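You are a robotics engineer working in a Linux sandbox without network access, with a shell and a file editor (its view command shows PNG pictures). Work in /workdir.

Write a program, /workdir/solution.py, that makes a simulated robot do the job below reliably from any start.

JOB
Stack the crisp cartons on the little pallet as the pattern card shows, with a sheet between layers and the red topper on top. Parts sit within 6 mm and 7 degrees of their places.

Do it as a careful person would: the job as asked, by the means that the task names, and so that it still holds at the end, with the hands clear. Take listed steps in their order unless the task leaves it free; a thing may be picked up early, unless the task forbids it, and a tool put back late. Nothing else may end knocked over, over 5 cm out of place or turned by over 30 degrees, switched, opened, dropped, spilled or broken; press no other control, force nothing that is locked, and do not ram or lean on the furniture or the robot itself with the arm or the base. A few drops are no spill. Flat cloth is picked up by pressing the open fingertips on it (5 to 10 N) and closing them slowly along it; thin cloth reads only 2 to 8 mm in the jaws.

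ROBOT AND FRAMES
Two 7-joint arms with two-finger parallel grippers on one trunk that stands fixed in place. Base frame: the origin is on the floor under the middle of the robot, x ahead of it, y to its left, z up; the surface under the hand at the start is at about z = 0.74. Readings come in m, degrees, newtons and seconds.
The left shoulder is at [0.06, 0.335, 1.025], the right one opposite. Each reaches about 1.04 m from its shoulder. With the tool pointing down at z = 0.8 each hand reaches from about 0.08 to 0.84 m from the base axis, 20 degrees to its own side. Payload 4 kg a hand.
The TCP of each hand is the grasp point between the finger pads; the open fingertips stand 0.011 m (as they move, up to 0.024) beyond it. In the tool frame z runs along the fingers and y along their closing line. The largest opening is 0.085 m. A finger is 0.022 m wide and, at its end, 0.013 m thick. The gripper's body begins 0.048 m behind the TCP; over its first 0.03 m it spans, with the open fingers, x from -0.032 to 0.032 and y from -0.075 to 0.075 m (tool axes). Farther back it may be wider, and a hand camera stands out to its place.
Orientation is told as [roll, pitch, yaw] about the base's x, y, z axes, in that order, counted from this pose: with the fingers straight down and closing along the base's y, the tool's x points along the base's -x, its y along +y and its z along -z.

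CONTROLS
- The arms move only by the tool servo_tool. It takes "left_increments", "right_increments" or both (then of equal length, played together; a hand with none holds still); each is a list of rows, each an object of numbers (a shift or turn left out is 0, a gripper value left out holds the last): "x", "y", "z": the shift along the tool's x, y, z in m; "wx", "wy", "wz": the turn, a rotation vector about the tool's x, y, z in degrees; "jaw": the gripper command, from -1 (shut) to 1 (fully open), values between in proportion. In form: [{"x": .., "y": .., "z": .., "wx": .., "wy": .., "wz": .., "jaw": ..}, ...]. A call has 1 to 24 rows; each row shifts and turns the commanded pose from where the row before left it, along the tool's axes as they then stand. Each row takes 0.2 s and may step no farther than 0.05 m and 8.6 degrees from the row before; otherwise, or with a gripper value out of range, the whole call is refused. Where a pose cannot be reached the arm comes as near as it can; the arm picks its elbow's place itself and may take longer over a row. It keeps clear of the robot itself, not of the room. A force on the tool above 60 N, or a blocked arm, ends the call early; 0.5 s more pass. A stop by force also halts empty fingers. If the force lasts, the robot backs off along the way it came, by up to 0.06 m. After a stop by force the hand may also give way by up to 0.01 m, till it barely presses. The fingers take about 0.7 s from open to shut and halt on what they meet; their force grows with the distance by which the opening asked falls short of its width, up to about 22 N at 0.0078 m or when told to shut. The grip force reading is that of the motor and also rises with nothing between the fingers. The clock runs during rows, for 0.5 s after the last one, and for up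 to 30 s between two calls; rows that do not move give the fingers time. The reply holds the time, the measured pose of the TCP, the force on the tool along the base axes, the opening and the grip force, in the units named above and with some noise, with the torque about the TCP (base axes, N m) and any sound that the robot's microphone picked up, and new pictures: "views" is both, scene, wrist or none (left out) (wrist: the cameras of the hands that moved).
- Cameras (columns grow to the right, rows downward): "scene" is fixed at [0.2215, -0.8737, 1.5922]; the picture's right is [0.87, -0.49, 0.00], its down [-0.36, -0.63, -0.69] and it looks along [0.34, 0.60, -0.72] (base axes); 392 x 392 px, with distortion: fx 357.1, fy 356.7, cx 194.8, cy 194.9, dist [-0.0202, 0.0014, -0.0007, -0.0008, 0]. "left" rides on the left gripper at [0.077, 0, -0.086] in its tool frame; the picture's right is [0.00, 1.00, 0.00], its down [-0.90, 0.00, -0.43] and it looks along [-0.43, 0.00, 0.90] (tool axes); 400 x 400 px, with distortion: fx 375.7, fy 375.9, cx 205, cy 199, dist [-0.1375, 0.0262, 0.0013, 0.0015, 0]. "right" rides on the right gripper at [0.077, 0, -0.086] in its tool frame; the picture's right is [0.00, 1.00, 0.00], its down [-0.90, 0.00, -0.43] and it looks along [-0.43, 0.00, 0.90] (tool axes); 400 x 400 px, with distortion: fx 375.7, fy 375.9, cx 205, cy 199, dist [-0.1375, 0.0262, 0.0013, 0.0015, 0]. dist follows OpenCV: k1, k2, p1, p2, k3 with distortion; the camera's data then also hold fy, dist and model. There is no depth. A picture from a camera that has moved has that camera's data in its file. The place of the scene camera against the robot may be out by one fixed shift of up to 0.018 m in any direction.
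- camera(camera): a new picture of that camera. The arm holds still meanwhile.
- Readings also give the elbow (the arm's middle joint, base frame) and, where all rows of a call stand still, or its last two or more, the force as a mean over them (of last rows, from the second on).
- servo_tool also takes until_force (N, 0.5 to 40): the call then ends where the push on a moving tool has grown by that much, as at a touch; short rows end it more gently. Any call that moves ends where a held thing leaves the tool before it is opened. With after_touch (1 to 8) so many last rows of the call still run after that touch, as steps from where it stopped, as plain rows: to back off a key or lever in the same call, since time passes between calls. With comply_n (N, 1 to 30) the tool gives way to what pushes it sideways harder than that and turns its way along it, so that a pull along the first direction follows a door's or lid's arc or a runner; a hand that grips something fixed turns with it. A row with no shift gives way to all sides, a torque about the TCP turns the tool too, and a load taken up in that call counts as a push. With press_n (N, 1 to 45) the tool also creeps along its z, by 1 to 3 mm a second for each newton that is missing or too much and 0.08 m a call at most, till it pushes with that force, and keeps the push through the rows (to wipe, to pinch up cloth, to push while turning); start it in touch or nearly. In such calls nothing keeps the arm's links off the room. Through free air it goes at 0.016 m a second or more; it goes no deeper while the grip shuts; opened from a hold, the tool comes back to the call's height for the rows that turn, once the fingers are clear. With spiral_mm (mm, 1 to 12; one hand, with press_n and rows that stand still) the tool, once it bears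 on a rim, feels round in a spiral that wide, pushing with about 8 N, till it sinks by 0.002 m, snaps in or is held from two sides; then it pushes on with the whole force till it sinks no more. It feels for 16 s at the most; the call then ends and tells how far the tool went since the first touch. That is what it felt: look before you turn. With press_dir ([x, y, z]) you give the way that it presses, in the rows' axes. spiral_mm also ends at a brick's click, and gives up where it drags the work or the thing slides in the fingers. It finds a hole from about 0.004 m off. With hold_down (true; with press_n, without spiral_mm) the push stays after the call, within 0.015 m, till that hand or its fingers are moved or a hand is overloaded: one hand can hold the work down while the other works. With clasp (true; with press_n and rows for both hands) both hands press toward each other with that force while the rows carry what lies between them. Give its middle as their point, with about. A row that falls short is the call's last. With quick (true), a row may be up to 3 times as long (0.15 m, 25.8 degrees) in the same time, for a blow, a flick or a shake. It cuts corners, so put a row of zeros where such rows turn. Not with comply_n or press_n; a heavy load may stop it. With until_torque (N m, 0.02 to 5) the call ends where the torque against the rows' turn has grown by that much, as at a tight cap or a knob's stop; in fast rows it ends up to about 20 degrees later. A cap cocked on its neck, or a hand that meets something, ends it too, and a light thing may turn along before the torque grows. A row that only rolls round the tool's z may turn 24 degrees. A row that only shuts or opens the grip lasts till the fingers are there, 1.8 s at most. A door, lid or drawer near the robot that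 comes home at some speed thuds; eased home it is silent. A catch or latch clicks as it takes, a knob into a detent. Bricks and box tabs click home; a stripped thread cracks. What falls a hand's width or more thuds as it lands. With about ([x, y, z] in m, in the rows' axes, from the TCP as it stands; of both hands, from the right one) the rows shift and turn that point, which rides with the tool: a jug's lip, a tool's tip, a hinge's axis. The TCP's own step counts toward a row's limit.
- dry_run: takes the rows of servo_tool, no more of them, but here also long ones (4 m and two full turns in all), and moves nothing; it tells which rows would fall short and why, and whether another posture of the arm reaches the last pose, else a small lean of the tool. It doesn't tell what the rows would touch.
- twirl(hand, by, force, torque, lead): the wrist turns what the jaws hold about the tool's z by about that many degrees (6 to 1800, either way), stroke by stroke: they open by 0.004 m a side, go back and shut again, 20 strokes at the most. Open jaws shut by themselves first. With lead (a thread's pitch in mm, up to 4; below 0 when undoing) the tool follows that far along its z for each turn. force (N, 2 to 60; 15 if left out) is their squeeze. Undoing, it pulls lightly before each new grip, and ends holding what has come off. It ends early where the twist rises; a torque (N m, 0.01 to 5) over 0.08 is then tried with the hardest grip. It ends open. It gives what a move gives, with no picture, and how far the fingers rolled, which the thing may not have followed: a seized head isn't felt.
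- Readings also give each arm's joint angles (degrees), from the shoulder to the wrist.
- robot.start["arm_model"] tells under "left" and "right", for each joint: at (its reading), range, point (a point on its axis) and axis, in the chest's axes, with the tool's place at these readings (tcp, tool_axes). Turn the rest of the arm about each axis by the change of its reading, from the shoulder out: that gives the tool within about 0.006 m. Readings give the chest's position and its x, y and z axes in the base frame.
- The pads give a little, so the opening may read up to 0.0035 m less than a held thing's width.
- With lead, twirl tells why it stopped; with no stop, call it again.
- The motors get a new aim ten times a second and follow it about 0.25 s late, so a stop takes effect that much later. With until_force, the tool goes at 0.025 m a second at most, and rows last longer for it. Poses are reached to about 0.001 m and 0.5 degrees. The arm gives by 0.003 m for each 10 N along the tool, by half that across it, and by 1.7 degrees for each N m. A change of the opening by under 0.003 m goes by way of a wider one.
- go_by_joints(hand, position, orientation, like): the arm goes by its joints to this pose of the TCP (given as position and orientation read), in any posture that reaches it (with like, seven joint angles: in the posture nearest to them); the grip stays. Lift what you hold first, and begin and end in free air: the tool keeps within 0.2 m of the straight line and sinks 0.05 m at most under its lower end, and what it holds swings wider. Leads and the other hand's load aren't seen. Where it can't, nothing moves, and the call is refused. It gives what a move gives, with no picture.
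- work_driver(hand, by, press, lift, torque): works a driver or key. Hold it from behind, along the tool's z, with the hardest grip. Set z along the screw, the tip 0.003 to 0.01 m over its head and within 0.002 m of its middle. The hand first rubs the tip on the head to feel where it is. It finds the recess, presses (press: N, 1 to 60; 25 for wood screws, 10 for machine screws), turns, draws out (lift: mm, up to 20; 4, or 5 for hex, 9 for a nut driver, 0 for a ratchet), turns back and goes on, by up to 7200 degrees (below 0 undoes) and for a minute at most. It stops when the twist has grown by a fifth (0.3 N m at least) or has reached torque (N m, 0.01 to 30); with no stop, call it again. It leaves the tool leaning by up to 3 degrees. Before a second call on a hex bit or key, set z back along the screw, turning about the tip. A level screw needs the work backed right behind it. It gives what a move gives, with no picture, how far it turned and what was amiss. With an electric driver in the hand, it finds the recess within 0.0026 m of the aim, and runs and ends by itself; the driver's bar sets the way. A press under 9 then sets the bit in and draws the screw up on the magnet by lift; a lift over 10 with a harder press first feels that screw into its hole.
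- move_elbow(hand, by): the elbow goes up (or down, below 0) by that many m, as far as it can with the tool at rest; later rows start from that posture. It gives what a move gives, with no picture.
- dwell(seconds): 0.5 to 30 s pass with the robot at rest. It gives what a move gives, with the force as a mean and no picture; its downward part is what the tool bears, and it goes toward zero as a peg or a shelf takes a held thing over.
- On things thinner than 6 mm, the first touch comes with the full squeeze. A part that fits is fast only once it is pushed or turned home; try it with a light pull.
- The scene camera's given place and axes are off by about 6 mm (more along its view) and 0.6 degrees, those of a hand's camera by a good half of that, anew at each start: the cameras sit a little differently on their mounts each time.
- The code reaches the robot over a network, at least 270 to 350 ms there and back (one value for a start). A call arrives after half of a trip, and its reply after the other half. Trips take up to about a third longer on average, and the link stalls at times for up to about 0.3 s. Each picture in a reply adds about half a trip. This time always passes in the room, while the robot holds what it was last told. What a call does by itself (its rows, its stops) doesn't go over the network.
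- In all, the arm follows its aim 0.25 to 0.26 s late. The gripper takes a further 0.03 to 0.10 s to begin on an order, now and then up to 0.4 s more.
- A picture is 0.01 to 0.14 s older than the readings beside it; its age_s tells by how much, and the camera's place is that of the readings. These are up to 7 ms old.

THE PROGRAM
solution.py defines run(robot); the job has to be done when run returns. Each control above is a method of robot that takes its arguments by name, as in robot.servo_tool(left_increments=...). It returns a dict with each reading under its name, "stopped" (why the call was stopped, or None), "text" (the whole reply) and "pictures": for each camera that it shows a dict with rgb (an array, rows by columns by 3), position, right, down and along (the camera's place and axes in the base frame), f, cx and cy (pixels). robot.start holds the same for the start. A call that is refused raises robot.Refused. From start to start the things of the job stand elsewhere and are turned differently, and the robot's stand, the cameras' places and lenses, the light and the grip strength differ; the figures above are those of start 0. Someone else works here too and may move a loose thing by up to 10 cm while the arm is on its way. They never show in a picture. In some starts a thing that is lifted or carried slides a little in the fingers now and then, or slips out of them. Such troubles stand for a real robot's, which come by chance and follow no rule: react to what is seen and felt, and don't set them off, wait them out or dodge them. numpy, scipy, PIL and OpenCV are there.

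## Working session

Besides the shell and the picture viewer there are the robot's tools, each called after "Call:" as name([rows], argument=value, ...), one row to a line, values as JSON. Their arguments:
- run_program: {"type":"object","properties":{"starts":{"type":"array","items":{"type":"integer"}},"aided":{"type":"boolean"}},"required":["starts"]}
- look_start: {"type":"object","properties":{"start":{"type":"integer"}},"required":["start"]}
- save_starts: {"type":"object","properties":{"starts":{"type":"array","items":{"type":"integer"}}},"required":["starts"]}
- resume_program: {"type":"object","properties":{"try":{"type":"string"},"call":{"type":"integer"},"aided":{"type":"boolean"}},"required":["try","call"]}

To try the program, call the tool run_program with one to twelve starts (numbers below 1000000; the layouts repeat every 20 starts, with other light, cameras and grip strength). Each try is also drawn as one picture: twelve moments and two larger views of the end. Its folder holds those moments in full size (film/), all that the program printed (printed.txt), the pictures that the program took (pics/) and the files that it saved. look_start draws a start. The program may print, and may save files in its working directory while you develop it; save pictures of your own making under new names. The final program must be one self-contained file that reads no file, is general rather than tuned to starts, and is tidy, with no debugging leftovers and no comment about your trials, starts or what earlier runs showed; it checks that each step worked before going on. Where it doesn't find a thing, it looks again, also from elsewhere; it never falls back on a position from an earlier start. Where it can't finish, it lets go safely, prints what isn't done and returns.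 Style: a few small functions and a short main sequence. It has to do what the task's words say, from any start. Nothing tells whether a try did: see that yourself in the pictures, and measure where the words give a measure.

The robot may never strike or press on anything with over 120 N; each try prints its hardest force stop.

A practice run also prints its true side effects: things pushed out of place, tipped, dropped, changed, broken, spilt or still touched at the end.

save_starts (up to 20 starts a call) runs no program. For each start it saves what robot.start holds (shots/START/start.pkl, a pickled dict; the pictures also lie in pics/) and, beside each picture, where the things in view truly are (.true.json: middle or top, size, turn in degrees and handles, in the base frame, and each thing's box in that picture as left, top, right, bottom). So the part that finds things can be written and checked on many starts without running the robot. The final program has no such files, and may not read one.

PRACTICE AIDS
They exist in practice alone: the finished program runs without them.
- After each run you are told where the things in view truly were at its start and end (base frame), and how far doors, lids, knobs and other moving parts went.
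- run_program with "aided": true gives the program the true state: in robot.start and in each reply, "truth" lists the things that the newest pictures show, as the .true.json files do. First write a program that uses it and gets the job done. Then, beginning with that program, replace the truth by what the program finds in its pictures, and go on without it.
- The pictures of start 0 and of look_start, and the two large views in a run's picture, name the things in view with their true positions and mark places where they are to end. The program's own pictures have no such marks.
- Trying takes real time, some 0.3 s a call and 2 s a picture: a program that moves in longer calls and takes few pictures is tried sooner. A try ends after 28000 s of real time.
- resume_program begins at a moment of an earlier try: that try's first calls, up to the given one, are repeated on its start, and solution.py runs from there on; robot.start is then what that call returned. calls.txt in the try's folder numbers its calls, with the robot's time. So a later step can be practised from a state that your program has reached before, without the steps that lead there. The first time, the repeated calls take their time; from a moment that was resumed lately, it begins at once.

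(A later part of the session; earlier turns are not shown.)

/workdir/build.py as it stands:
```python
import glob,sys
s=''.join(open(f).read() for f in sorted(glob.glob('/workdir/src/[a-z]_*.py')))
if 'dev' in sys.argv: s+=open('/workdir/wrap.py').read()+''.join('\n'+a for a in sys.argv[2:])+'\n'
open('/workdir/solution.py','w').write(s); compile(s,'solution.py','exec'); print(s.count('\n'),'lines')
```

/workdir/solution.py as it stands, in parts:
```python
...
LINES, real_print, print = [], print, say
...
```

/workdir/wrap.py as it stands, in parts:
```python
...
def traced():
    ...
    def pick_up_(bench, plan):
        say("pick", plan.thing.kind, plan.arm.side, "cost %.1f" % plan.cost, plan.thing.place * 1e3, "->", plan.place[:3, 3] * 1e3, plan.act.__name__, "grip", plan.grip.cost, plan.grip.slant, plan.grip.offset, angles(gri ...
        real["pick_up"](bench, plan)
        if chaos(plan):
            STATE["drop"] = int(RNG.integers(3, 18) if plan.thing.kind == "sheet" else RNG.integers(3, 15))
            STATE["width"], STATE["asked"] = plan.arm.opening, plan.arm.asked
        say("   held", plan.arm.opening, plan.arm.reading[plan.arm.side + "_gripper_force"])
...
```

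```bash
cd /workdir; export OMP_NUM_THREADS=1; cat rs.py; grep -n "Mishap\|test drop\|update\|planned" runs/040_start849/full.txt | cut -c1-150 | sed -n 14,40p; grep -n "Mishap\|test drop\|update\|planned" runs/040_start852/full.txt | cut -c1-150 | sed -n 14,40p
```

```text
# rs.py RUNDIR CALL recover(0/1) -> RESTORE literal
import pickle,sys,numpy as np
L=pickle.load(open('runs/'+sys.argv[1]+'/log.pkl','rb')); c=int(sys.argv[2])
exec(open('src/a_geom.py').read())
mounts={};greys={};place={}
for n,name,k,r in L:
    if r and r.get('pictures'): last=list(r['pictures'])[0]; place.setdefault(last,[]).append(apply(inv(frame(*r[last+'_position'],*r[last+'_orientation'])@FINGERS_DOWN),r['pictures'][last]['position']))
    if name=='locate': mounts[last]=k['mount'].round(6).tolist();greys[last]=np.array(k['grey']).round(2).tolist()
    if name=='state' and n<=c: s=k
f=lambda X:[(k,p.round(6).tolist()) for k,p in X]
print('RESTORE =',dict(built=f(s['built']),loose=f(s['loose']),mount=mounts,grey=greys,place={h:np.median(p,0).round(5).tolist() for h,p in place.items()},recover=int(sys.argv[3])))
104:[314 726s] Mishap: the sheet part left the fingers
105:[343 809s] update: missing {} b422,220,773/89 b422,80,773/90 b424,-472,773/95 b317,-289,772/83 t582,-370,739/18 s583,-150,781/0 
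111:[349 850s] planned in 26 s
112:[349 850s] Mishap: no way was found to bring a sheet part
113:[377 947s] update: missing {} b422,220,773/89 b422,80,773/90 b424,-472,773/95 b317,-289,772/83 t582,-370,739/18 s583,-150,781/0 
119:[383 969s] planned in 48 s
120:[383 969s] Mishap: no way was found to bring a sheet part
121:[411 1072s] update: missing {} b422,220,773/89 b422,80,773/90 b424,-472,773/95 b317,-289,772/84 t582,-370,739/18 s583,-150,781/0 
127:[417 1094s] planned in 22 s
128:[417 1094s] Mishap: no way was found to bring a sheet part
129:[445 1191s] update: missing {} b422,220,773/89 b422,80,773/90 b424,-472,773/95 b317,-288,772/83 t582,-370,739/18 s583,-150,781/0 
135:[451 1214s] planned in 55 s
136:[451 1214s] Mishap: no way was found to bring a sheet part
137:[479 1320s] update: missing {} b422,220,773/89 b422,80,773/90 b424,-472,773/95 b317,-289,772/84 t582,-370,739/18 s583,-150,781/0 
143:[485 1344s] planned in 31 s
144:[485 1344s] Mishap: no way was found to bring a sheet part
145:[513 1448s] update: missing {} b422,220,773/89 b422,80,773/90 b424,-472,773/95 b317,-288,772/83 t582,-370,739/18 s583,-150,781/0 
151:[519 1471s] planned in 36 s
152:[519 1471s] Mishap: no way was found to bring a sheet part
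69:[261 652s] update: missing {} g463,0,773/104 g566,148,773/7 g288,-505,773/105 g269,171,773/95 b359,202,772/79 b377,-495,772/86 b370,35,773/96 b273,
75:[267 701s] planned in 3 s
84:[315 800s] planned in 2 s
93:[338 842s] planned in 2 s
102:[365 888s] planned in 3 s
111:[393 939s] planned in 1 s
125:[428 1005s] planned in 1 s
130:[440 1029s]   !! test drop in row 6
131:[441 1032s] Mishap: the sheet part left the fingers
132:[470 1108s] update: missing {} b359,202,772/79 b377,-495,772/86 b370,35,773/96 b273,-360,772/79 t544,-413,740/57 s541,-272,776/45T7 
138:[476 1153s] planned in 49 s
139:[476 1153s] Mishap: no way was found to bring a sheet part
140:[504 1251s] update: missing {} b359,202,772/78 b377,-495,772/86 b370,35,773/96 b273,-360,772/79 t544,-413,740/57 s541,-272,776/45T7 
146:[510 1275s] planned in 25 s
147:[510 1275s] Mishap: no way was found to bring a sheet part
148:[538 1370s] update: missing {} b359,202,772/79 b377,-495,772/86 b370,35,773/96 b273,-360,772/79 t544,-413,740/57 s541,-273,776/45T7 
154:[544 1393s] planned in 19 s
155:[544 1393s] Mishap: no way was found to bring a sheet part
156:[572 1486s] update: missing {} b359,202,772/79 b377,-495,772/86 b370,35,773/96 b273,-360,772/79 t544,-413,740/57 s541,-273,776/45T7 
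162:[578 1508s] planned in 19 s
163:[578 1508s] Mishap: no way was found to bring a sheet part
```

```bash
cd /workdir; export OMP_NUM_THREADS=1; python3 build.py dev 'MAX_MISHAPS = 3' 'VIEW_CAP = 42' 'MAX_CLOCK = 2600' "STOP = 'things[0].kind==\"sheet\" and top>0.9'" "$(python3 rs.py 040_start849 349 0)"; sed -n 345,352p runs/040_start849/calls.txt | cut -c1-150
```

```text
1805 lines
345 840.9 s servo_tool
346 842.2 s servo_tool
347 848.1 s servo_tool
348 849.1 s servo_tool
349 850.4 s servo_tool
350 875.4 s servo_tool
351 880.2 s servo_tool
352 881.5 s servo_tool
```

Call:
resume_program(try="040_start849", call=349, aided=true)

```text
start 849: the program ran to its end; ended at 1235 s after 105 calls; force stops 1, the hardest at 60 N; side effects: dp onion broken; picture: runs/041_start849/film.png
truly, at the start (base frame, m): orange crisp carton middle [0.342, 0.074, 0.773], turned -97.0 degrees; orange crisp carton middle [0.415, -0.287, 0.773], turned -90.0 degrees; orange crisp carton middle [0.494, 0.258, 0.773], turned -94.0 degrees; orange crisp carton middle [0.631, 0.091, 0.773], turned -79.0 degrees; tier sheet middle [0.565, -0.13, 0.825], turned -90.0 degrees; green crisp carton middle [0.348, 0.256, 0.773], turned -87.0 degrees; green crisp carton middle [0.5, 0.099, 0.773], turned -93.0 degrees; green crisp carton middle [0.323, -0.487, 0.773], turned -102.0 degrees; green crisp carton middle [0.604, 0.266, 0.773], turned -14.0 degrees; tier sheet middle [0.625, -0.09, 0.825], turned -90.0 degrees; blue crisp carton middle [0.423, 0.08, 0.773], turned -89.0 degrees; blue crisp carton middle [0.318, -0.289, 0.773], turned -96.0 degrees; blue crisp carton middle [0.423, 0.22, 0.773], turned -90.0 degrees; blue crisp carton middle [0.425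, -0.473, 0.773], turned -85.0 degrees; display topper middle [0.583, -0.371, 0.775], turned 19.0 degrees; display pallet middle [0.42, -0.11, 0.756], turned -90.0 degrees
truly, at the end (base frame, m): orange crisp carton middle [0.474, -0.083, 0.805], turned -90.0 degrees; orange crisp carton middle [0.417, -0.288, 0.773], turned -89.0 degrees; orange crisp carton middle [0.449, -0.164, 0.805], turned 0.0 degrees; orange crisp carton middle [0.365, -0.135, 0.805], turned 90.0 degrees; tier sheet middle [0.565, -0.13, 0.825], turned -90.0 degrees; green crisp carton middle [0.36, 0.258, 0.77], turned -101.0 degrees; green crisp carton middle [0.476, 0.049, 0.773], turned -102.0 degrees; green crisp carton middle [0.323, -0.487, 0.773], turned -102.0 degrees; green crisp carton middle [0.571, 0.123, 0.773], turned -24.0 degrees; tier sheet middle [0.625, -0.09, 0.825], turned -90.0 degrees; blue crisp carton middle [0.422, 0.08, 0.773], turned -91.0 degrees; blue crisp carton middle [0.318, -0.289, 0.773], turned -96.0 degrees; blue crisp carton middle [0.435, 0.224, 0.773], turned -82.0 degrees; blue crisp carton middle [0.425, -0.473, 0.773], turned -85.0 degrees; display topper middle [0.583, -0.371, 0.775], turned 19.0 degrees
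[3 844s] Mishap: the sheet part isn't where it was
[39 980s] Mishap: a green part isn't where it was set down
[70 1103s] Mishap: the green part isn't where it was
[104 1228s] Mishap: a sheet part isn't where it was set down
[104 1228s] Not done, because development cap: the levels sheet, green, sheet, blue, topper
[105 1235s] end, real 978
```

View /workdir/runs/041_start849/film.png

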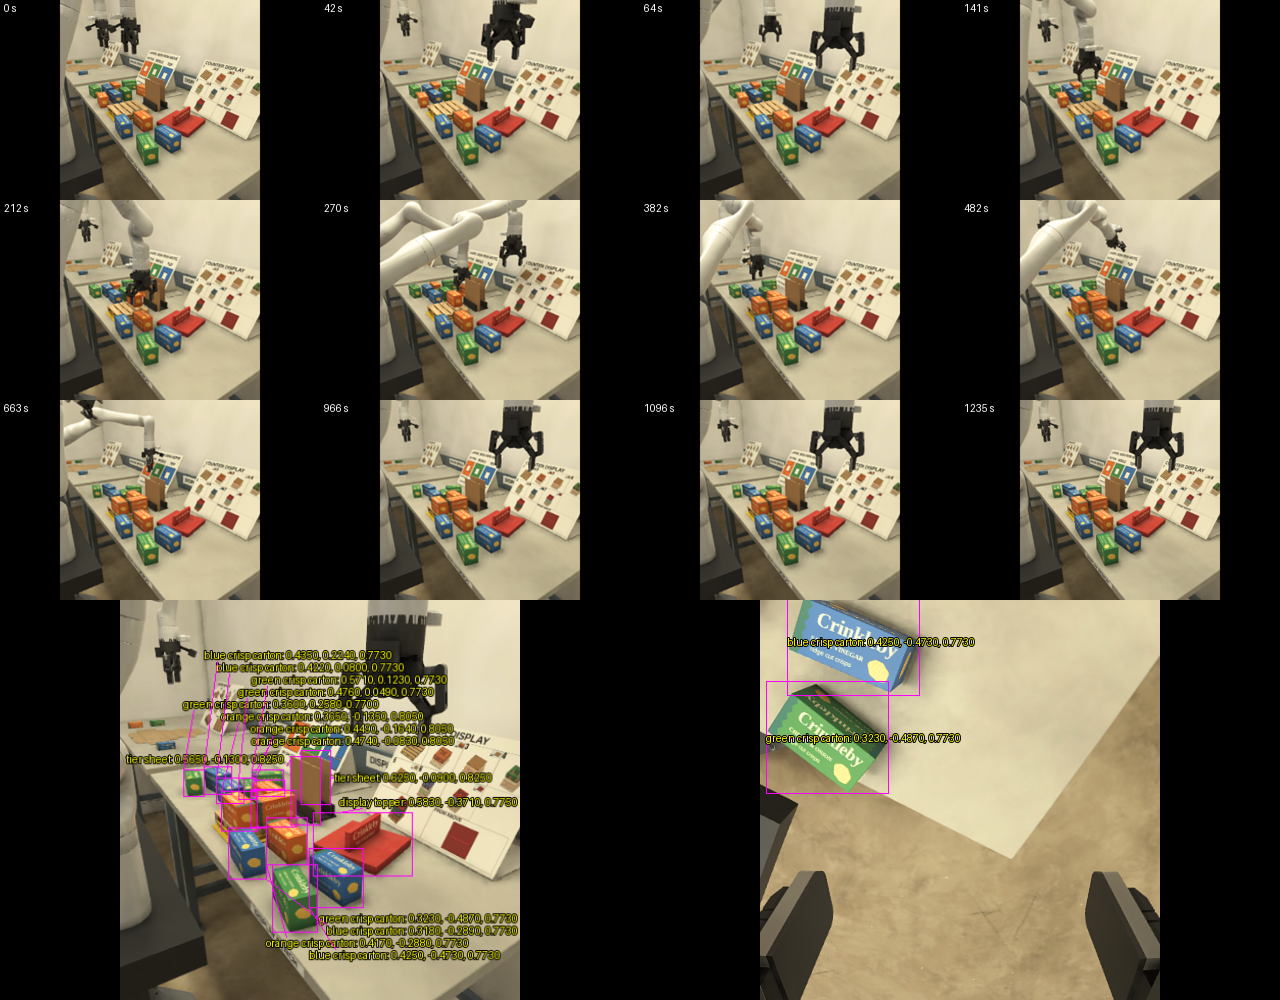

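```bash
cd /workdir; cut -c1-250 runs/041_start849/full.txt | head -30; wc -l runs/041_start849/calls.txt; grep -v "servo_tool$" runs/041_start849/calls.txt | head; sed -n '1,3p;100p;200p;300p;349p' runs/041_start849/calls.txt;  sed -n '1,3p;100p;200p;300p;349p' runs/040_start849/calls.txt; grep -n "Mishap\|!!\|pick" runs/040_start849/full.txt | cut -c1-150 | head -20
```

```text
[0 0s] LEVEL done pallet [None] real 512
[0 0s] LEVEL done orange [None, None, None, None] real 512
[0 0s] LEVEL done sheet [None] real 512
[0 0s] LEVEL done green [None, None, None, None] real 512
[0 0s] planned in 45 s
[0 0s] pick sheet right cost 20.2 [ 583.4 -150.5  781.5] -> [ 419.6 -124.1  947.9] lay_sheet grip 9.508333333333333 -55.0 -0.029 [ -35.1   -0.3 -179.9] [ -65.     0.  -179.9] 0.085
[2 843s]   joints right [135.1, -75.1, 90.0, 83.3, 46.5, 70.8, -34.2] [0.5972, -0.2315, 0.902]
[3 844s]    locate sheet resting 0.59 moved [-12.6  20.   -0.1] [ 0.  -0.  -0.6] err [  5.8  -0.6 -43.5  -0.6  90. ]
[3 844s]    locate sheet resting 0.70 moved [-16.2   6.1  -0.1] [-0.   0.   0.3] err [-10.3   5.7 -43.5  -0.3  90. ]
[3 844s]    locate sheet resting 0.70 moved [0. 0. 0.] [ 0. -0. -0.] err [-10.3   5.7 -43.5  -0.3  90. ]
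[3 844s] Mishap: the sheet part isn't where it was
[6 860s]   by joints right [-38.1, 18.8, -1.8, 70.1, 0.8, 91.0, 66.5]
[33 931s] update: missing {} b433,224,773/98 b420,80,773/88 b425,-473,773/95 b317,-290,773/84 t582,-370,740/18 s623,-88,825/90T89 
[39 980s]    locate green resting 0.49 moved [ 12.2 -11.8   0. ] [0. 0. 1.] err [ -99.5 -119.4  101.    12.8    0. ]
[39 980s]    locate green resting 0.51 moved [ 3.8 -3.3  0. ] [  0.   0. -10.] err [ -96.3 -115.5  101.     2.9    0. ]
[39 980s] Mishap: a green part isn't where it was set down
[67 1061s] update: missing {} b432,224,773/97 b420,80,773/88 b424,-472,773/95 b317,-290,773/84 t582,-370,740/18 s623,-88,825/90T89 g494,-100,874/-87 g322,-487,772/78 g570,123,773/156 g474,49,772/78 
[67 1061s] planned in 2 s
[67 1061s] pick green right cost 0.0 [ 494.5 -100.1  874. ] -> [ 474.4 -137.   874. ] stack grip 0.0 0 0 [  0.    0.  -87.4] [  0.    0.  -89.9] 0.0744
[70 1103s]    locate green resting 0.69 moved [-15.7 -16.3   0. ] [ 0.   0.  -6.4] err [   1.5 -134.2  101.     8.2    0. ]
[70 1103s]    locate green resting 0.82 moved [-10.2  -1.9   0. ] [0.  0.  1.5] err [   0.3 -123.9  101.     9.7    0. ]
[70 1103s]    locate green resting 0.86 moved [0.  0.4 0. ] [0.  0.  0.6] err [   0.6 -124.   101.    10.3    0. ]
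[70 1103s] Mishap: the green part isn't where it was
[98 1182s] update: missing {} b433,224,773/98 b420,80,773/89 b425,-472,773/95 b317,-290,773/84 t582,-370,740/18 s623,-88,825/89T89 g323,-487,772/78 g570,123,773/156 g474,49,772/78 g361,257,772/79 
[104 1228s]    locate sheet resting 0.00 moved [0.2 1.1 0. ] [ 0.  0. -1.] err [-145.8   20.9   14.5   -0.7   90. ]
[104 1228s] Mishap: a sheet part isn't where it was set down
[104 1228s] Not done, because development cap: the levels sheet, green, sheet, blue, topper
454 runs/041_start849/calls.txt
2 5.9 s go_by_joints
4 12.2 s go_by_joints
355 859.9 s go_by_joints
1 1.1 s servo_tool
2 5.9 s go_by_joints
3 7.0 s servo_tool
100 267.2 s servo_tool
200 477.1 s servo_tool
300 660.4 s servo_tool
349 803.1 s servo_tool
1 1.1 s servo_tool
2 5.9 s go_by_joints
3 7.3 s servo_tool
100 273.1 s servo_tool
200 487.9 s servo_tool
300 692.6 s servo_tool
349 850.4 s servo_tool
7:[42 146s] pick orange left cost 0.1 [342.2  73.9 773. ] -> [474.4 -82.  805. ] stack grip 0.0 0 [ 0.   0.  82.7] [ 0.   0.  90.1] 0.0664
16:[66 202s] pick orange right cost 0.6 [ 415.  -286.9  773. ] -> [392.  -54.8 805. ] stack grip 0.0 0 [  0.    0.  -89.6] [   0.     0.  -179.9] 0.07
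25:[92 253s] pick orange left cost 0.4 [630.4  91.5 773. ] -> [ 364.8 -137.1  805. ] stack grip 0.0 0 [  0.    0.  -79.4] [ 0.   0.  90.1] 0.0744
34:[120 310s] pick orange left cost 3.3 [493.2 258.4 773. ] -> [ 447.2 -164.3  805. ] stack grip 0.7 0 [ 0.   0.  86.1] [   0.     0.  -179.9] 0.0574
48:[154 383s] pick sheet right cost 7.4 [ 564.5 -129.6  825. ] -> [ 419.6 -124.1  878.9] lay_sheet grip 0.0 0 [  0.   0. -90.] [ -65.     0.  -179.9] 
57:[196 478s] pick green right cost 0.0 [ 322.9 -487.   773. ] -> [ 474.4 -137.   874. ] stack grip 0.0 0 [ 0.   0.  78.5] [  0.    0.  -89.9] 0.0744
66:[218 519s] pick green left cost 0.1 [603.4 266.  773. ] -> [ 392.2 -164.4  874. ] stack grip 0.0 0 [  0.    0.  166.2] [   0.     0.  -179.9] 0.074
75:[244 572s] pick green right cost 1.1 [499.5  99.7 773. ] -> [364.8 -82.1 874. ] stack grip 0.0 0 [  0.    0.  -92.8] [  0.    0.  -89.9] 0.0664
84:[271 627s] pick green left cost 2.3 [347.4 256.1 773. ] -> [447.  -54.7 874. ] stack grip 0.7 0 [ 0.   0.  92.8] [   0.     0.  -179.9] 0.061399999
98:[303 701s] pick sheet right cost 7.7 [624.6 -89.5 825. ] -> [ 419.6 -124.1  947.9] lay_sheet grip 0.0 0 [  0.   0. -90.] [ -65.     0.  -179.9] 0.0
102:[313 724s]   !! test drop in row 0
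103:[314 726s]   !! right None thud [0.5409, -0.1516, 1.1095] 0.0003
104:[314 726s] Mishap: the sheet part left the fingers
112:[349 850s] Mishap: no way was found to bring a sheet part
120:[383 969s] Mishap: no way was found to bring a sheet part
128:[417 1094s] Mishap: no way was found to bring a sheet part
136:[451 1214s] Mishap: no way was found to bring a sheet part
144:[485 1344s] Mishap: no way was found to bring a sheet part
152:[519 1471s] Mishap: no way was found to bring a sheet part
```

```bash
cd /workdir; export OMP_NUM_THREADS=1; python3 build.py; awk 'length>120{print FILENAME": "FNR": "length}' src/*.py; python3 - <<'E'
import re,ast
s=open('/workdir/solution.py').read()
t=ast.parse(s)
names=set()
for n in ast.walk(t):
    if isinstance(n,(ast.FunctionDef,ast.ClassDef)): names.add(n.name)
    if isinstance(n,ast.Name) and isinstance(n.ctx,ast.Store): names.add(n.id)
    if isinstance(n,ast.alias): names.add(n.asname or n.name)
    if isinstance(n,ast.Attribute) and isinstance(n.ctx,ast.Store): names.add(n.attr)
    if isinstance(n,ast.arg): names.add(n.arg)
for n in sorted(names):
    if len(re.findall(r'\b'+n+r'\b',s))<2: print('unused',n)
E
cat src/b_vision.py
```

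```text
1588 lines
unused run

# ---------------------------------------------------------------- seeing

# Hue, saturation and brightness (against the table's) after white balance.
TINTS = {"orange": ((9, 26), (0.30, 1), (0.2, 9)), "green": ((95, 190), (0.16, 1), (0.15, 9)),
         "blue": ((200, 235), (0.25, 1), (0.15, 9)), "band": ((150, 200), (0.16, 1), (0.15, 9)),
         "topper": ((-12, 8), (0.40, 1), (0.2, 9)), "sheet": ((23, 34), (0.34, 0.58), (0.2, 1.15)),
         "pallet": ((27, 50), (0.12, 0.42), (0.85, 9))}
EDGE_CONTRAST = 3.0
STILL_THERE = 0.58                         # the share of a known thing's edges that must be borne out
BLANK = 0.05                               # the busyness under which a surface bears no print
SLIDE = (0.025, 0.002, 0.03, 0, 0.5, 0)    # how far a held thing is followed (m and radians)
BENCH = ((0.12, 0.82), (-0.85, 0.55))      # the part of the table that is searched
CELL = 0.003
FINGER_ROW = 300                           # below it, the open fingers take up much of the picture


class Camera:
    """A hand camera: its place on the tool, and what is learnt of its mount's error and its colour of grey."""

    def __init__(self, place):
        self.place, self.mount = place, np.eye(4)
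        self.greys = []

    def learn_grey(self, rgb):
        pixels = rgb[:240:4, ::4].reshape(-1, 3) + 1.0
        top = pixels.max(1)
        grey = pixels[(pixels.min(1) > 0.5 * top) & (top > 110) & (top < 254)]
        if len(self.greys) < 8 and len(grey) > 500:
            self.greys.append(np.median(grey, axis=0))

    @property
    def grey(self):
        return np.median(self.greys, axis=0) if self.greys else np.full(3, 190.0)


class View:
    """One picture of a hand camera."""

    def __init__(self, picture, camera, tool, opening):
        self.camera, self.tool, self.lens = camera, tool, picture
        self.rgb = cv2.GaussianBlur(np.float32(picture["rgb"]), (0, 0), 0.7)
        self.given = frame(*apply(tool, camera.place))
        self.given[:3, :3] = np.transpose([picture[axis] for axis in ("right", "down", "along")])
        self.fingers = boxes_at(tool, finger_shape(opening))
        self.masks = {}
        camera.learn_grey(self.rgb)

    @property
    def pose(self):
        return self.given @ self.camera.mount

    def project(self, points):
        local = apply(inv(self.pose), points)
        depth = np.maximum(local[..., 2], 1e-3)
        x, y = np.clip(local[..., 0] / depth, -1.2, 1.2), np.clip(local[..., 1] / depth, -1.2, 1.2)
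        k1, k2, p1, p2, k3 = self.lens["dist"]
        r2 = x * x + y * y
        radial = 1 + r2 * (k1 + r2 * (k2 + r2 * k3))
        u = x * radial + 2 * p1 * x * y + p2 * (r2 + 2 * x * x)
        v = y * radial + 2 * p2 * x * y + p1 * (r2 + 2 * y * y)
        return np.stack([self.lens["f"] * u + self.lens["cx"],
                         self.lens["fy"] * v + self.lens["cy"]], -1)

    def shows(self, points, obstacles=()):
        pixels, eye = self.project(points), self.pose[:3, 3]
        seen = ((pixels > 4) & (pixels < np.array(self.rgb.shape[1::-1]) - 5)).all(1)
        low = seen & (pixels[:, 1] > self.lens["cy"])
        seen[low] = ~hidden(eye, 2 * points[low] - eye, self.fingers, 0.001)
        seen[seen] = ~hidden(eye, points[seen], obstacles, 0.0007)
        return seen

    def tinted(self, name):
        """Where the picture has this tint, or may have it under a glare that cuts off red and green."""
        low, high = np.transpose(TINTS[name])
        cut, found = self.rgb > 248, False
        for glare in (0, 0.12, 0.24):
            hsv = cv2.cvtColor(np.float32(self.rgb * (1 + cut * (glare, glare / 2, 0)) / self.camera.grey),
                               cv2.COLOR_RGB2HSV)
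            hsv[..., 0] = (hsv[..., 0] + 30) % 360 - 30
            found = found | ((hsv >= low) & (hsv <= high)).all(-1)
        return found & ~cut.all(-1)

    def mask(self, kind):
        """Where the picture has this kind's colour; a carton's print counts as carton."""
        if kind not in self.masks:
            mask = self.tinted(kind)
            if kind in COLOURS:
                mask = ndimage.binary_closing(np.pad(mask | self.tinted("band"), 3, "edge"),
                                              iterations=2)[3:-3, 3:-3]
                mask = ndimage.binary_fill_holes(mask)
            elif kind == "sheet":
                mask = ndimage.maximum_filter(mask, 3)    # seen edge-on, it is only a line
            self.masks[kind] = np.float32(mask)
        return self.masks[kind]


def sample(image, pixels):
    flat = np.float32(pixels).reshape(-1, 2)
    padded = np.pad(flat, ((0, 512 - len(flat) % 512), (0, 0))).reshape(-1, 512, 2)
    values = cv2.remap(image, padded, None, cv2.INTER_LINEAR, borderMode=cv2.BORDER_REPLICATE)
    return values.reshape(-1, *image.shape[2:])[:len(flat)].reshape(*pixels.shape[:-1], *image.shape[2:])


def visible_edges(thing, view, obstacles):
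    middles, spans, faces = EDGES[thing.kind]
    rays = apply(inv(thing.pose), view.pose[:3, 3]) - middles
    middles, spans = apply(thing.pose, middles), spans @ thing.pose[:3, :3].T
    keep = view.shows(middles) & ((rays * faces).max(1) > 0.07 * np.linalg.norm(rays, axis=1))
    if thing.kind == "sheet":
        keep &= middles[:, 2] > TABLE + RACK_HEIGHT
    keep[keep] = ~hidden(view.pose[:3, 3], middles[keep], thing.boxes(), -0.0002)
    for end in (-0.35, 0.35):
        keep[keep] = view.shows((middles + end * spans)[keep], obstacles)
    keep &= np.linalg.norm(view.project(middles + spans) - view.project(middles), axis=1) > 3
    return middles[keep], spans[keep]


def edge_offsets(view, middles, spans, reach):
    """Normals of the edge pieces in the picture, and how far along them a real edge lies."""
    along = view.project(middles[:, None] + np.linspace(-0.35, 0.35, 5)[:, None] * spans[:, None])
    normals = (along[:, -1] - along[:, 0]) @ [[0, 1], [-1, 0]]
    normals /= np.linalg.norm(normals, axis=1, keepdims=True)
    steps = np.arange(-reach - 1, reach + 1.1, 0.5)
    profile = sample(view.rgb, along[:, :, None] + steps[:, None] * normals[:, None, None]).mean(1)
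    slope = np.linalg.norm(profile[:, 2:] - profile[:, :-2], axis=-1)
    before, here, after, steps = slope[:, :-2], slope[:, 1:-1], slope[:, 2:], steps[2:-2]
    peaks = (here >= before) & (here > after) & (here > EDGE_CONTRAST)
    best = (np.arange(len(here)), (peaks * np.sqrt(here) * np.exp(-(steps / reach) ** 2)).argmax(1))
    fine = (after - before)[best] / np.maximum((2 * here - before - after)[best], 1e-6)
    return normals, np.where(peaks[best], steps[best[1]] + 0.25 * fine, np.nan)


def edge_equations(thing, view, obstacles, reach):
    """Offsets of the edges, and their change with a nudge of the thing and of the camera."""
    middles, spans = visible_edges(thing, view, obstacles)
    if len(middles) == 0:
        return np.zeros(0), np.zeros((0, 6)), np.zeros((0, 6))
    zoom = max(1, 0.25 / np.linalg.norm(view.pose[:3, 3] - thing.place))
    normals, offsets = edge_offsets(view, middles, spans, round(2 * reach * zoom) / 2)
    normals, offsets = normals / zoom, offsets / zoom
    moved = view.project(middles[:, None] + 1e-5 * np.eye(3)) - view.project(middles)[:, None]
    pull = np.einsum("nij,nj->ni", moved, normals) / 1e-5
    rates = []
    for pose in (thing.pose, view.pose):
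        local = pull @ pose[:3, :3]
        rates.append(np.hstack([local, np.cross(apply(inv(pose), middles), local)]))
    return offsets, rates[0], -rates[1]


def resting(thing):
    """The nudges that keep a thing on its support: two shifts and a turn about the vertical."""
    axes = thing.pose[:3, :3]
    return np.transpose([[*axes[0], 0, 0, 0], [*axes[1], 0, 0, 0], [0, 0, 0, *axes[2]]])


def gripped(thing):
    """The nudges that the fingers leave to a held thing."""
    return np.eye(6)[:, [0, 1, 2, 4]]


def free(thing):
    return np.eye(6)


def sideways(thing):
    """The shift by which the fingers give way."""
    return np.eye(6)[:, [1]]


def fit(things, views, others=(), reaches=(6, 4, 3, 2, 2), freedom=resting, cameras=()):
    """Move the things (and the cameras' mounts) till their edges match the pictures."""
    for reach in reaches:
        ways = [freedom(thing) for thing in things]
        starts = np.cumsum([0] + [way.shape[1] for way in ways] + [6] * len(cameras))
        rows, offsets = [], []
        for i, thing in enumerate(things):
            near = [other for other in [*things, *others]
                    if np.linalg.norm(other.place - thing.place) < 0.3]
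            obstacles = boxes_of(near, but=thing)
            for view in views:
                offset, by_thing, by_camera = edge_equations(thing, view, obstacles, reach)
                row = np.zeros((len(offset), starts[-1]))
                row[:, starts[i]:starts[i + 1]] = by_thing @ ways[i]
                if view.camera in cameras:
                    first = starts[len(things) + cameras.index(view.camera)]
                    row[:, first:first + 6] = by_camera
                rows.append(row[np.isfinite(offset)])
                offsets.append(offset[np.isfinite(offset)])
        step = np.split(robust_solve(np.vstack(rows), np.concatenate(offsets), reach / 4), starts[1:])
        for thing, way, part in zip(things, ways, step):
            thing.pose = nudged(thing.pose, way @ part)
        for camera, part in zip(cameras, step[len(things):]):
            camera.mount = nudged(camera.mount, part)


def silhouette(view, things):
    covered = np.zeros(view.rgb.shape[:2], np.float32)
    for thing in things:
        points = thing.edges()
        if view.shows(points).any():
            cv2.fillConvexPoly(covered, cv2.convexHull(np.int32(view.project(points) + 0.5)), 1)
    return covered


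def aim(camera, cartons, views):
    """Turns the camera's mount till the cartons' outlines fall on their colours."""
    scores, reach = 0, 18
    for view, colour in itertools.product(views, COLOURS):
        if view.camera is camera:
            model = silhouette(view, [thing for thing in cartons if thing.kind == colour])
            scores += cv2.matchTemplate(view.mask(colour), model[reach:-reach, reach:-reach], cv2.TM_CCORR)
    down, right = np.subtract(np.unravel_index(scores.argmax(), scores.shape), reach) / views[0].lens["f"]
    camera.mount = nudged(camera.mount, (0, 0, 0, down, -right, 0))


def robust_solve(rows, offsets, scale):
    step, damping = np.zeros(rows.shape[1]), 2000 * np.eye(rows.shape[1])
    for width in (4 * scale, 2 * scale, scale, scale):
        weighted = rows.T / (1 + ((offsets - rows @ step) / width) ** 2)
        step = np.linalg.solve(weighted @ rows + damping, weighted @ offsets)
    return step


def support(thing, views, others):
    """The visible edge pieces that the pictures bear out: their lead over the rest, and their share."""
    if thing.kind == "sheet" and len(views) > 1 and blankness(thing, views, others) < 0.25:
        return -np.inf, 0
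    obstacles = boxes_of(others, but=thing)
    offsets = np.concatenate([edge_equations(thing, view, obstacles, 2.5)[0] for view in views])
    hits = np.sum(np.abs(np.nan_to_num(offsets, nan=9)) < 1.3)
    return 2 * hits - len(offsets), hits / max(len(offsets), 10)


def busyness(view, lines):
    """How much the colour changes from point to point along each of these lines."""
    shades = np.log(sample(view.rgb, view.project(lines)) + 10)
    return np.linalg.norm(np.diff(shades, axis=1), axis=-1).mean(1)


def blankness(sheet, views, others):
    """The share of the sheet's face that is seen to be blank, less the share seen to bear print."""
    grid = np.meshgrid(np.linspace(-0.06, 0.06, 48), np.linspace(-0.06, 0.06, 7), 0)
    lines = apply(sheet.pose, np.stack(grid, -1).reshape(-1, 16, 3))
    obstacles, votes = boxes_of(others, but=sheet), np.zeros(len(lines))
    for view in views:
        ray = view.pose[:3, 3] - sheet.place
        seen = view.shows(lines[:, ::5].reshape(-1, 3), obstacles).reshape(-1, 4).all(1)
        votes += seen * np.sign(BLANK - busyness(view, lines)) * (ray @ sheet.pose[:3, 2]) ** 2 / (ray @ ray)
    return np.sign(votes).mean()


def edge_field(view):
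    """How clearly the picture has an edge near each pixel, and which way (as a doubled angle)."""
    dx, dy = (cv2.Sobel(view.rgb, -1, *order) / 8 for order in ((1, 0), (0, 1)))
    field = np.dstack([(dx * dx - dy * dy).sum(-1), 2 * (dx * dy).sum(-1)])
    return cv2.GaussianBlur(field / ((dx * dx + dy * dy).sum(-1, keepdims=True) + 30), (0, 0), 2.5)


def after_nudges(thing, points, twists):
    """Where these points of the thing would be after each of the nudges."""
    return apply(thing.pose, points @ Rotation.from_rotvec(-twists[:, 3:]).as_matrix() + twists[:, None, :3])


def edge_matches(thing, views, others, twists):
    """How well the thing's edges match the pictures after each of these nudges."""
    scores = np.zeros(len(twists))
    for view in views:
        middles, spans = visible_edges(thing, view, boxes_of(others, but=thing))
        if len(middles):
            ends = [apply(inv(thing.pose), middles + end * spans) for end in (0, 0.1)]
            here, ahead = (view.project(after_nudges(thing, end, twists)) for end in ends)
            across = 2 * np.arctan2(*np.moveaxis(ahead - here, -1, 0))
            field = sample(edge_field(view), here)
            scores += (field[..., 0] * np.cos(across) - field[..., 1] * np.sin(across)).sum(1)
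    return scores


def locate(thing, views, others, freedom=resting, spread=(0.02, 0.02, 0.3)):
    """Fits the thing, if need be after a search round its supposed pose.

    Gives the share of its visible edges that the pictures bear out."""
    others = [other for other in others if other is not thing]

    def trial(pose):
        twin = Thing(thing.kind, pose)
        fit([twin], views, others, (4, 3, 2, 2), freedom)
        return *support(twin, views, others), twin.pose

    trials = [trial(thing.pose)]
    if trials[0][0] < 22 or trials[0][1] < 0.85:
        nudges = np.random.default_rng(0).uniform(-1, 1, (12000 // len(views), len(spread)))
        twists = nudges * spread @ freedom(thing).T
        scores = edge_matches(thing, views, others, twists)
        for _ in range(6 if len(views) < 3 else 2):
            best = scores.argmax()
            trials.append(trial(nudged(thing.pose, twists[best])))
            scores[np.abs(nudges - nudges[best])[:, [0, -2, -1]].max(1) < 0.15] = -np.inf
    _, share, thing.pose = max(trials, key=lambda result: result[0])
    return share


def print_of(view, blur):
    """The picture's print, without slow changes of light and sheen."""
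    return cv2.GaussianBlur(view.rgb, (0, 0), blur) - cv2.GaussianBlur(view.rgb, (0, 0), 3 * blur)


def match_print(thing, points, then, pixels, now, scales):
    """Searches ever more finely for the pose at which these points look as those pixels did then."""
    twin, random, centre = Thing(thing.kind, thing.pose), np.random.default_rng(0), points.mean(0)
    for scale in scales:
        twists = random.uniform(-scale, scale, (5000 if scale == 1 else 500, 6)) * SLIDE
        twists[0] = 0
        twists[:, :3] += centre - Rotation.from_rotvec(twists[:, 3:]).apply(centre)
        known = sample(print_of(then, 2 + 7 * scale), pixels)
        seen = sample(print_of(now, 2 + 7 * scale), now.project(after_nudges(twin, points, twists)))
        known, seen = known - known.mean(0), seen - seen.mean(1, keepdims=True)
        alike = (known * seen).sum((1, 2)) / np.sqrt((known ** 2).sum() * (seen ** 2).sum((1, 2)) + 1)
        twin.pose = nudged(twin.pose, twists[alike.argmax()])
    return alike.max(), twin.pose


def follow_slide(thing, then, pose_then, now):
    """Moves a held thing till its print looks now as it did then. Gives how alike they are."""
    middle, size = thing.shape[-1]
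    grid = np.meshgrid(np.linspace(-0.44, 0.44, 36), np.linspace(-0.37, 0.37, 16), 0.5)
    points = middle + np.stack(grid, -1).reshape(-1, 3) * size
    pixels = then.project(apply(pose_then, points))
    shown = np.maximum(pixels, now.project(apply(thing.pose, points)))[:, 1] < 350
    matches = []
    for coarsest in (3, 1, 0):
        matches.append(match_print(thing, points[shown], then, pixels[shown], now, 0.6 ** np.arange(coarsest, 8)))
        if matches[-1][0] > 0.95:
            break
    alike, thing.pose = max(matches, key=lambda match: match[0])
    return alike


def follow_edges(thing, then, pose_then, now):
    """Moves a held thing without print as its edges have moved. Gives how well they fit now."""
    first = Thing(thing.kind, pose_then)
    locate(first, [then], [], gripped, (0.004, 0.003, 0.004, 0.03))
    bias = inv(pose_then) @ first.pose
    thing.pose = thing.pose @ bias
    fit([thing], [now], [], (8, 5), sideways)
    share = locate(thing, [now], [], gripped, (0.02, 0.001, 0.025, 0.3))
    thing.pose = thing.pose @ inv(bias)
    return share


def bench_grid(height):
    xs, ys = (np.arange(low, high, CELL) for low, high in BENCH)
    return np.stack(np.meshgrid(xs, ys, [height], indexing="ij"), -1)[:, :, 0]


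def colour_map(kind, views, height, others):
    """On a level plane over the bench: the share of the views that see this kind's colour."""
    grid = bench_grid(height)
    points = grid.reshape(-1, 3)
    votes, voters = np.zeros(len(points)), np.zeros(len(points))
    tall = [(at, half) for at, half in boxes_of(others)
            if at[2, 3] + np.abs(at[2, :3]) @ half > height + 0.01]
    for view in views:
        seen = view.shows(points, tall)
        votes[seen] += sample(view.mask(kind), view.project(points[seen]))
        voters += seen
    return np.float32((votes / (voters + 0.1)) ** 2).reshape(grid.shape[:2])


def outline_kernel(thing):
    """Positive on the thing's footprint, negative on a rim round it."""
    span = np.arange(-45, 46) * CELL
    points = np.stack(np.meshgrid(span, span, [0], indexing="ij"), -1)[:, :, 0]
    columns = [(shifted(at, z=-at[2, 3]), half + np.abs(at[2, :3])) for at, half in thing.boxes()]
    gap = distance(points, columns)
    inside, rim = gap < CELL / 2, (gap >= CELL / 2) & (gap < 0.014)
    return np.float32(inside / inside.sum() - rim / rim.sum())


def guesses(kind, lie, height, views, others, count):
    """The likeliest places for a thing that lies like this, by its colour at this height."""
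    colours, yaws = colour_map(kind, views, height, others), np.arange(0, 180, 5)
    scores = np.array([cv2.filter2D(colours, -1, outline_kernel(Thing(kind, frame(yaw=yaw) @ lie)),
                                    borderType=cv2.BORDER_CONSTANT) for yaw in yaws])
    best, found = scores.max(0), []
    best[distance(bench_grid(height), boxes_of(others)) < 0.002] = 0
    while len(found) < count and best.max() > 0.15:
        i, j = np.unravel_index(best.argmax(), best.shape)
        at = frame(BENCH[0][0] + i * CELL, BENCH[1][0] + j * CELL, yaw=yaws[scores[:, i, j].argmax()])
        found.append(Thing(kind, at @ lie))
        best[distance(bench_grid(height), found[-1].boxes()) < 0.024] = 0
    return found


def evidence(kind, view, others):
    """For each pixel: whether it speaks for a further thing of this kind, and how far one can see."""
    score = view.mask(kind) * (2 - 0.9 * silhouette(view, [other for other in others if other.kind == kind])) - 1
    score[[0, -1]] = score[:, [0, -1]] = score[FINGER_ROW:] = 0
    eye = view.pose[:3, 3]
    depths = [np.where(silhouette(view, [other]), np.linalg.norm(other.place - eye), 2) for other in others]
    return cv2.GaussianBlur(score, (0, 0), 1.5, borderType=cv2.BORDER_REPLICATE), np.float32(np.min(depths, 0))


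def apparent_sizes(view, points, areas):
    rays = view.pose[:3, 3] - points
    return np.maximum((rays * areas).sum(-1), 0) / (rays * rays).sum(-1) ** 1.5


def coverage(thing, scored, obstacles, twists):
    """The sum of the pixels' scores within the thing's outline, after each of these nudges."""
    middle, size = thing.shape[0]
    patches, areas = box_faces(size, max(size) / 5)
    points = after_nudges(thing, patches + middle, twists)
    areas = after_nudges(thing, patches + middle + areas, twists) - points
    total = 10 * np.minimum(np.minimum(points[..., 2] - TABLE, distance(points, obstacles)).min(1), 0)
    for view, score, depth in scored:
        pixels = view.project(points)
        seen = np.linalg.norm(points - view.pose[:3, 3], axis=-1) < sample(depth, pixels)
        total += (apparent_sizes(view, points, areas) * sample(score, pixels) * seen).sum(1)
    return total


def strays(kind, views, others, count):
    """The likeliest poses for a thing that has fallen and may lie in any way."""
    scored = [(view, *evidence(kind, view, others)) for view in views]
    grid = np.stack([bench_grid(height)[::4, ::4] for height in TABLE + np.arange(0.01, 0.26, 0.012)])
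    seen = sum(sample(score, view.project(grid)) for view, score, _ in scored)
    likely = ndimage.gaussian_filter(np.maximum(seen, 0) * (distance(grid, boxes_of(others)) > 0), 2)
    for seed in range(count):
        thing = Thing(kind, frame(*grid.reshape(-1, 3)[likely.argmax()]))
        likely[np.linalg.norm(grid - thing.place, axis=-1) < 0.03] = 0
        near = [entry for entry in scored if entry[0].shows(thing.place + 0.05 * (np.eye(3) - 0.4)).any()]
        obstacles = boxes_of(other for other in others if np.linalg.norm(other.place - thing.place) < 0.17)
        best = differential_evolution(
            lambda twists: -coverage(thing, near, obstacles, twists.T), [(-0.06, 0.06)] * 3 + [(-1.7, 1.7)] * 3,
            maxiter=30, popsize=25, recombination=0.9, mutation=(0.3, 0.9), tol=0, polish=False,
            seed=seed, updating="deferred", vectorized=True)
        pose = nudged(thing.pose, best.x)
        if pose[2, 2] < 0:
            pose = pose @ frame(z=2 * thing.shape[0][0][2], roll=180)
        for turn in (frame(), frame(roll=90) if kind in COLOURS else frame(yaw=90)):
            find = Thing(kind, pose @ turn)
            fit([find], views, others, (10, 8, 6, 5), free)
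            yield locate(find, views, others, free, (0.008,) * 3 + (0.1,) * 3), find


def lettering(carton, views, others):
    """Above zero if the carton's bold name is where it should be: on its top and high on its sides."""
    along, across = np.linspace(-0.025, 0.025, 20)[:, None] * (1, 0, 0), np.linspace(-1, 1, 5)[:, None, None]
    strips = {1: np.vstack([0.005 * across + height for height in (0.0155, -0.0155)]) * (0, 0, 1),
              2: 0.015 * across * (0, 1, 0)}
    total = 0
    for view, axis, side in itertools.product(views, strips, (-1, 1)):
        normal = side * np.eye(3)[axis]
        lines = apply(carton.pose, along + strips[axis] + normal * CARTON / 2)
        ray = apply(inv(carton.pose), view.pose[:3, 3]) - normal * CARTON / 2
        facing = ray @ normal / np.linalg.norm(ray) - 0.3
        if facing > 0 and view.shows(lines.reshape(-1, 3), boxes_of(others, but=carton)).all():
            busy = busyness(view, lines) + 0.001
            ratio = busy[:5].mean() / busy[5:].mean() if axis == 1 else (busy.mean() / BLANK) ** side
            total += np.log(ratio) * (facing / (ray @ ray)) ** 2
    return total


def still_there(thing, views, others):
    """Whether the pictures bear out a known thing; its pose is brought up to date."""
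    for _ in range(6):
        before, share = thing.place, locate(thing, views, others)
        if share > 0.9 or np.linalg.norm(thing.place - before) < 0.008:
            break
    if share > STILL_THERE:
        face_up(thing, views, others)
    return share > STILL_THERE


def face_up(thing, views, others):
    """A carton's outline doesn't tell its top from its bottom; its print does."""
    if thing.kind in COLOURS and lettering(thing, views, others) < -1:
        thing.pose = thing.pose @ frame(roll=180)
```

```bash
cd /workdir; export OMP_NUM_THREADS=1; cp -r src src_024; sed -i 's/RNG.integers(3, 18) if/RNG.integers(5, 16) if/' wrap.py; python3 build.py dev 'MAX_MISHAPS = 6' 'VIEW_CAP = 42' 'MAX_CLOCK = 1900' "CHAOS = 'kind==\"sheet\" and len(count) < (1 if plan.place[2,3]<0.91 else 2)'" "STOP = 'things[0].kind==\"sheet\" and top>0.9'" "_sp = sheet_pickups" "sheet_pickups = lambda *a: [p._replace(cost=p.cost - 6 * bool(p.grip.offset)) for p in _sp(*a)]"
```

```text
1807 lines
```

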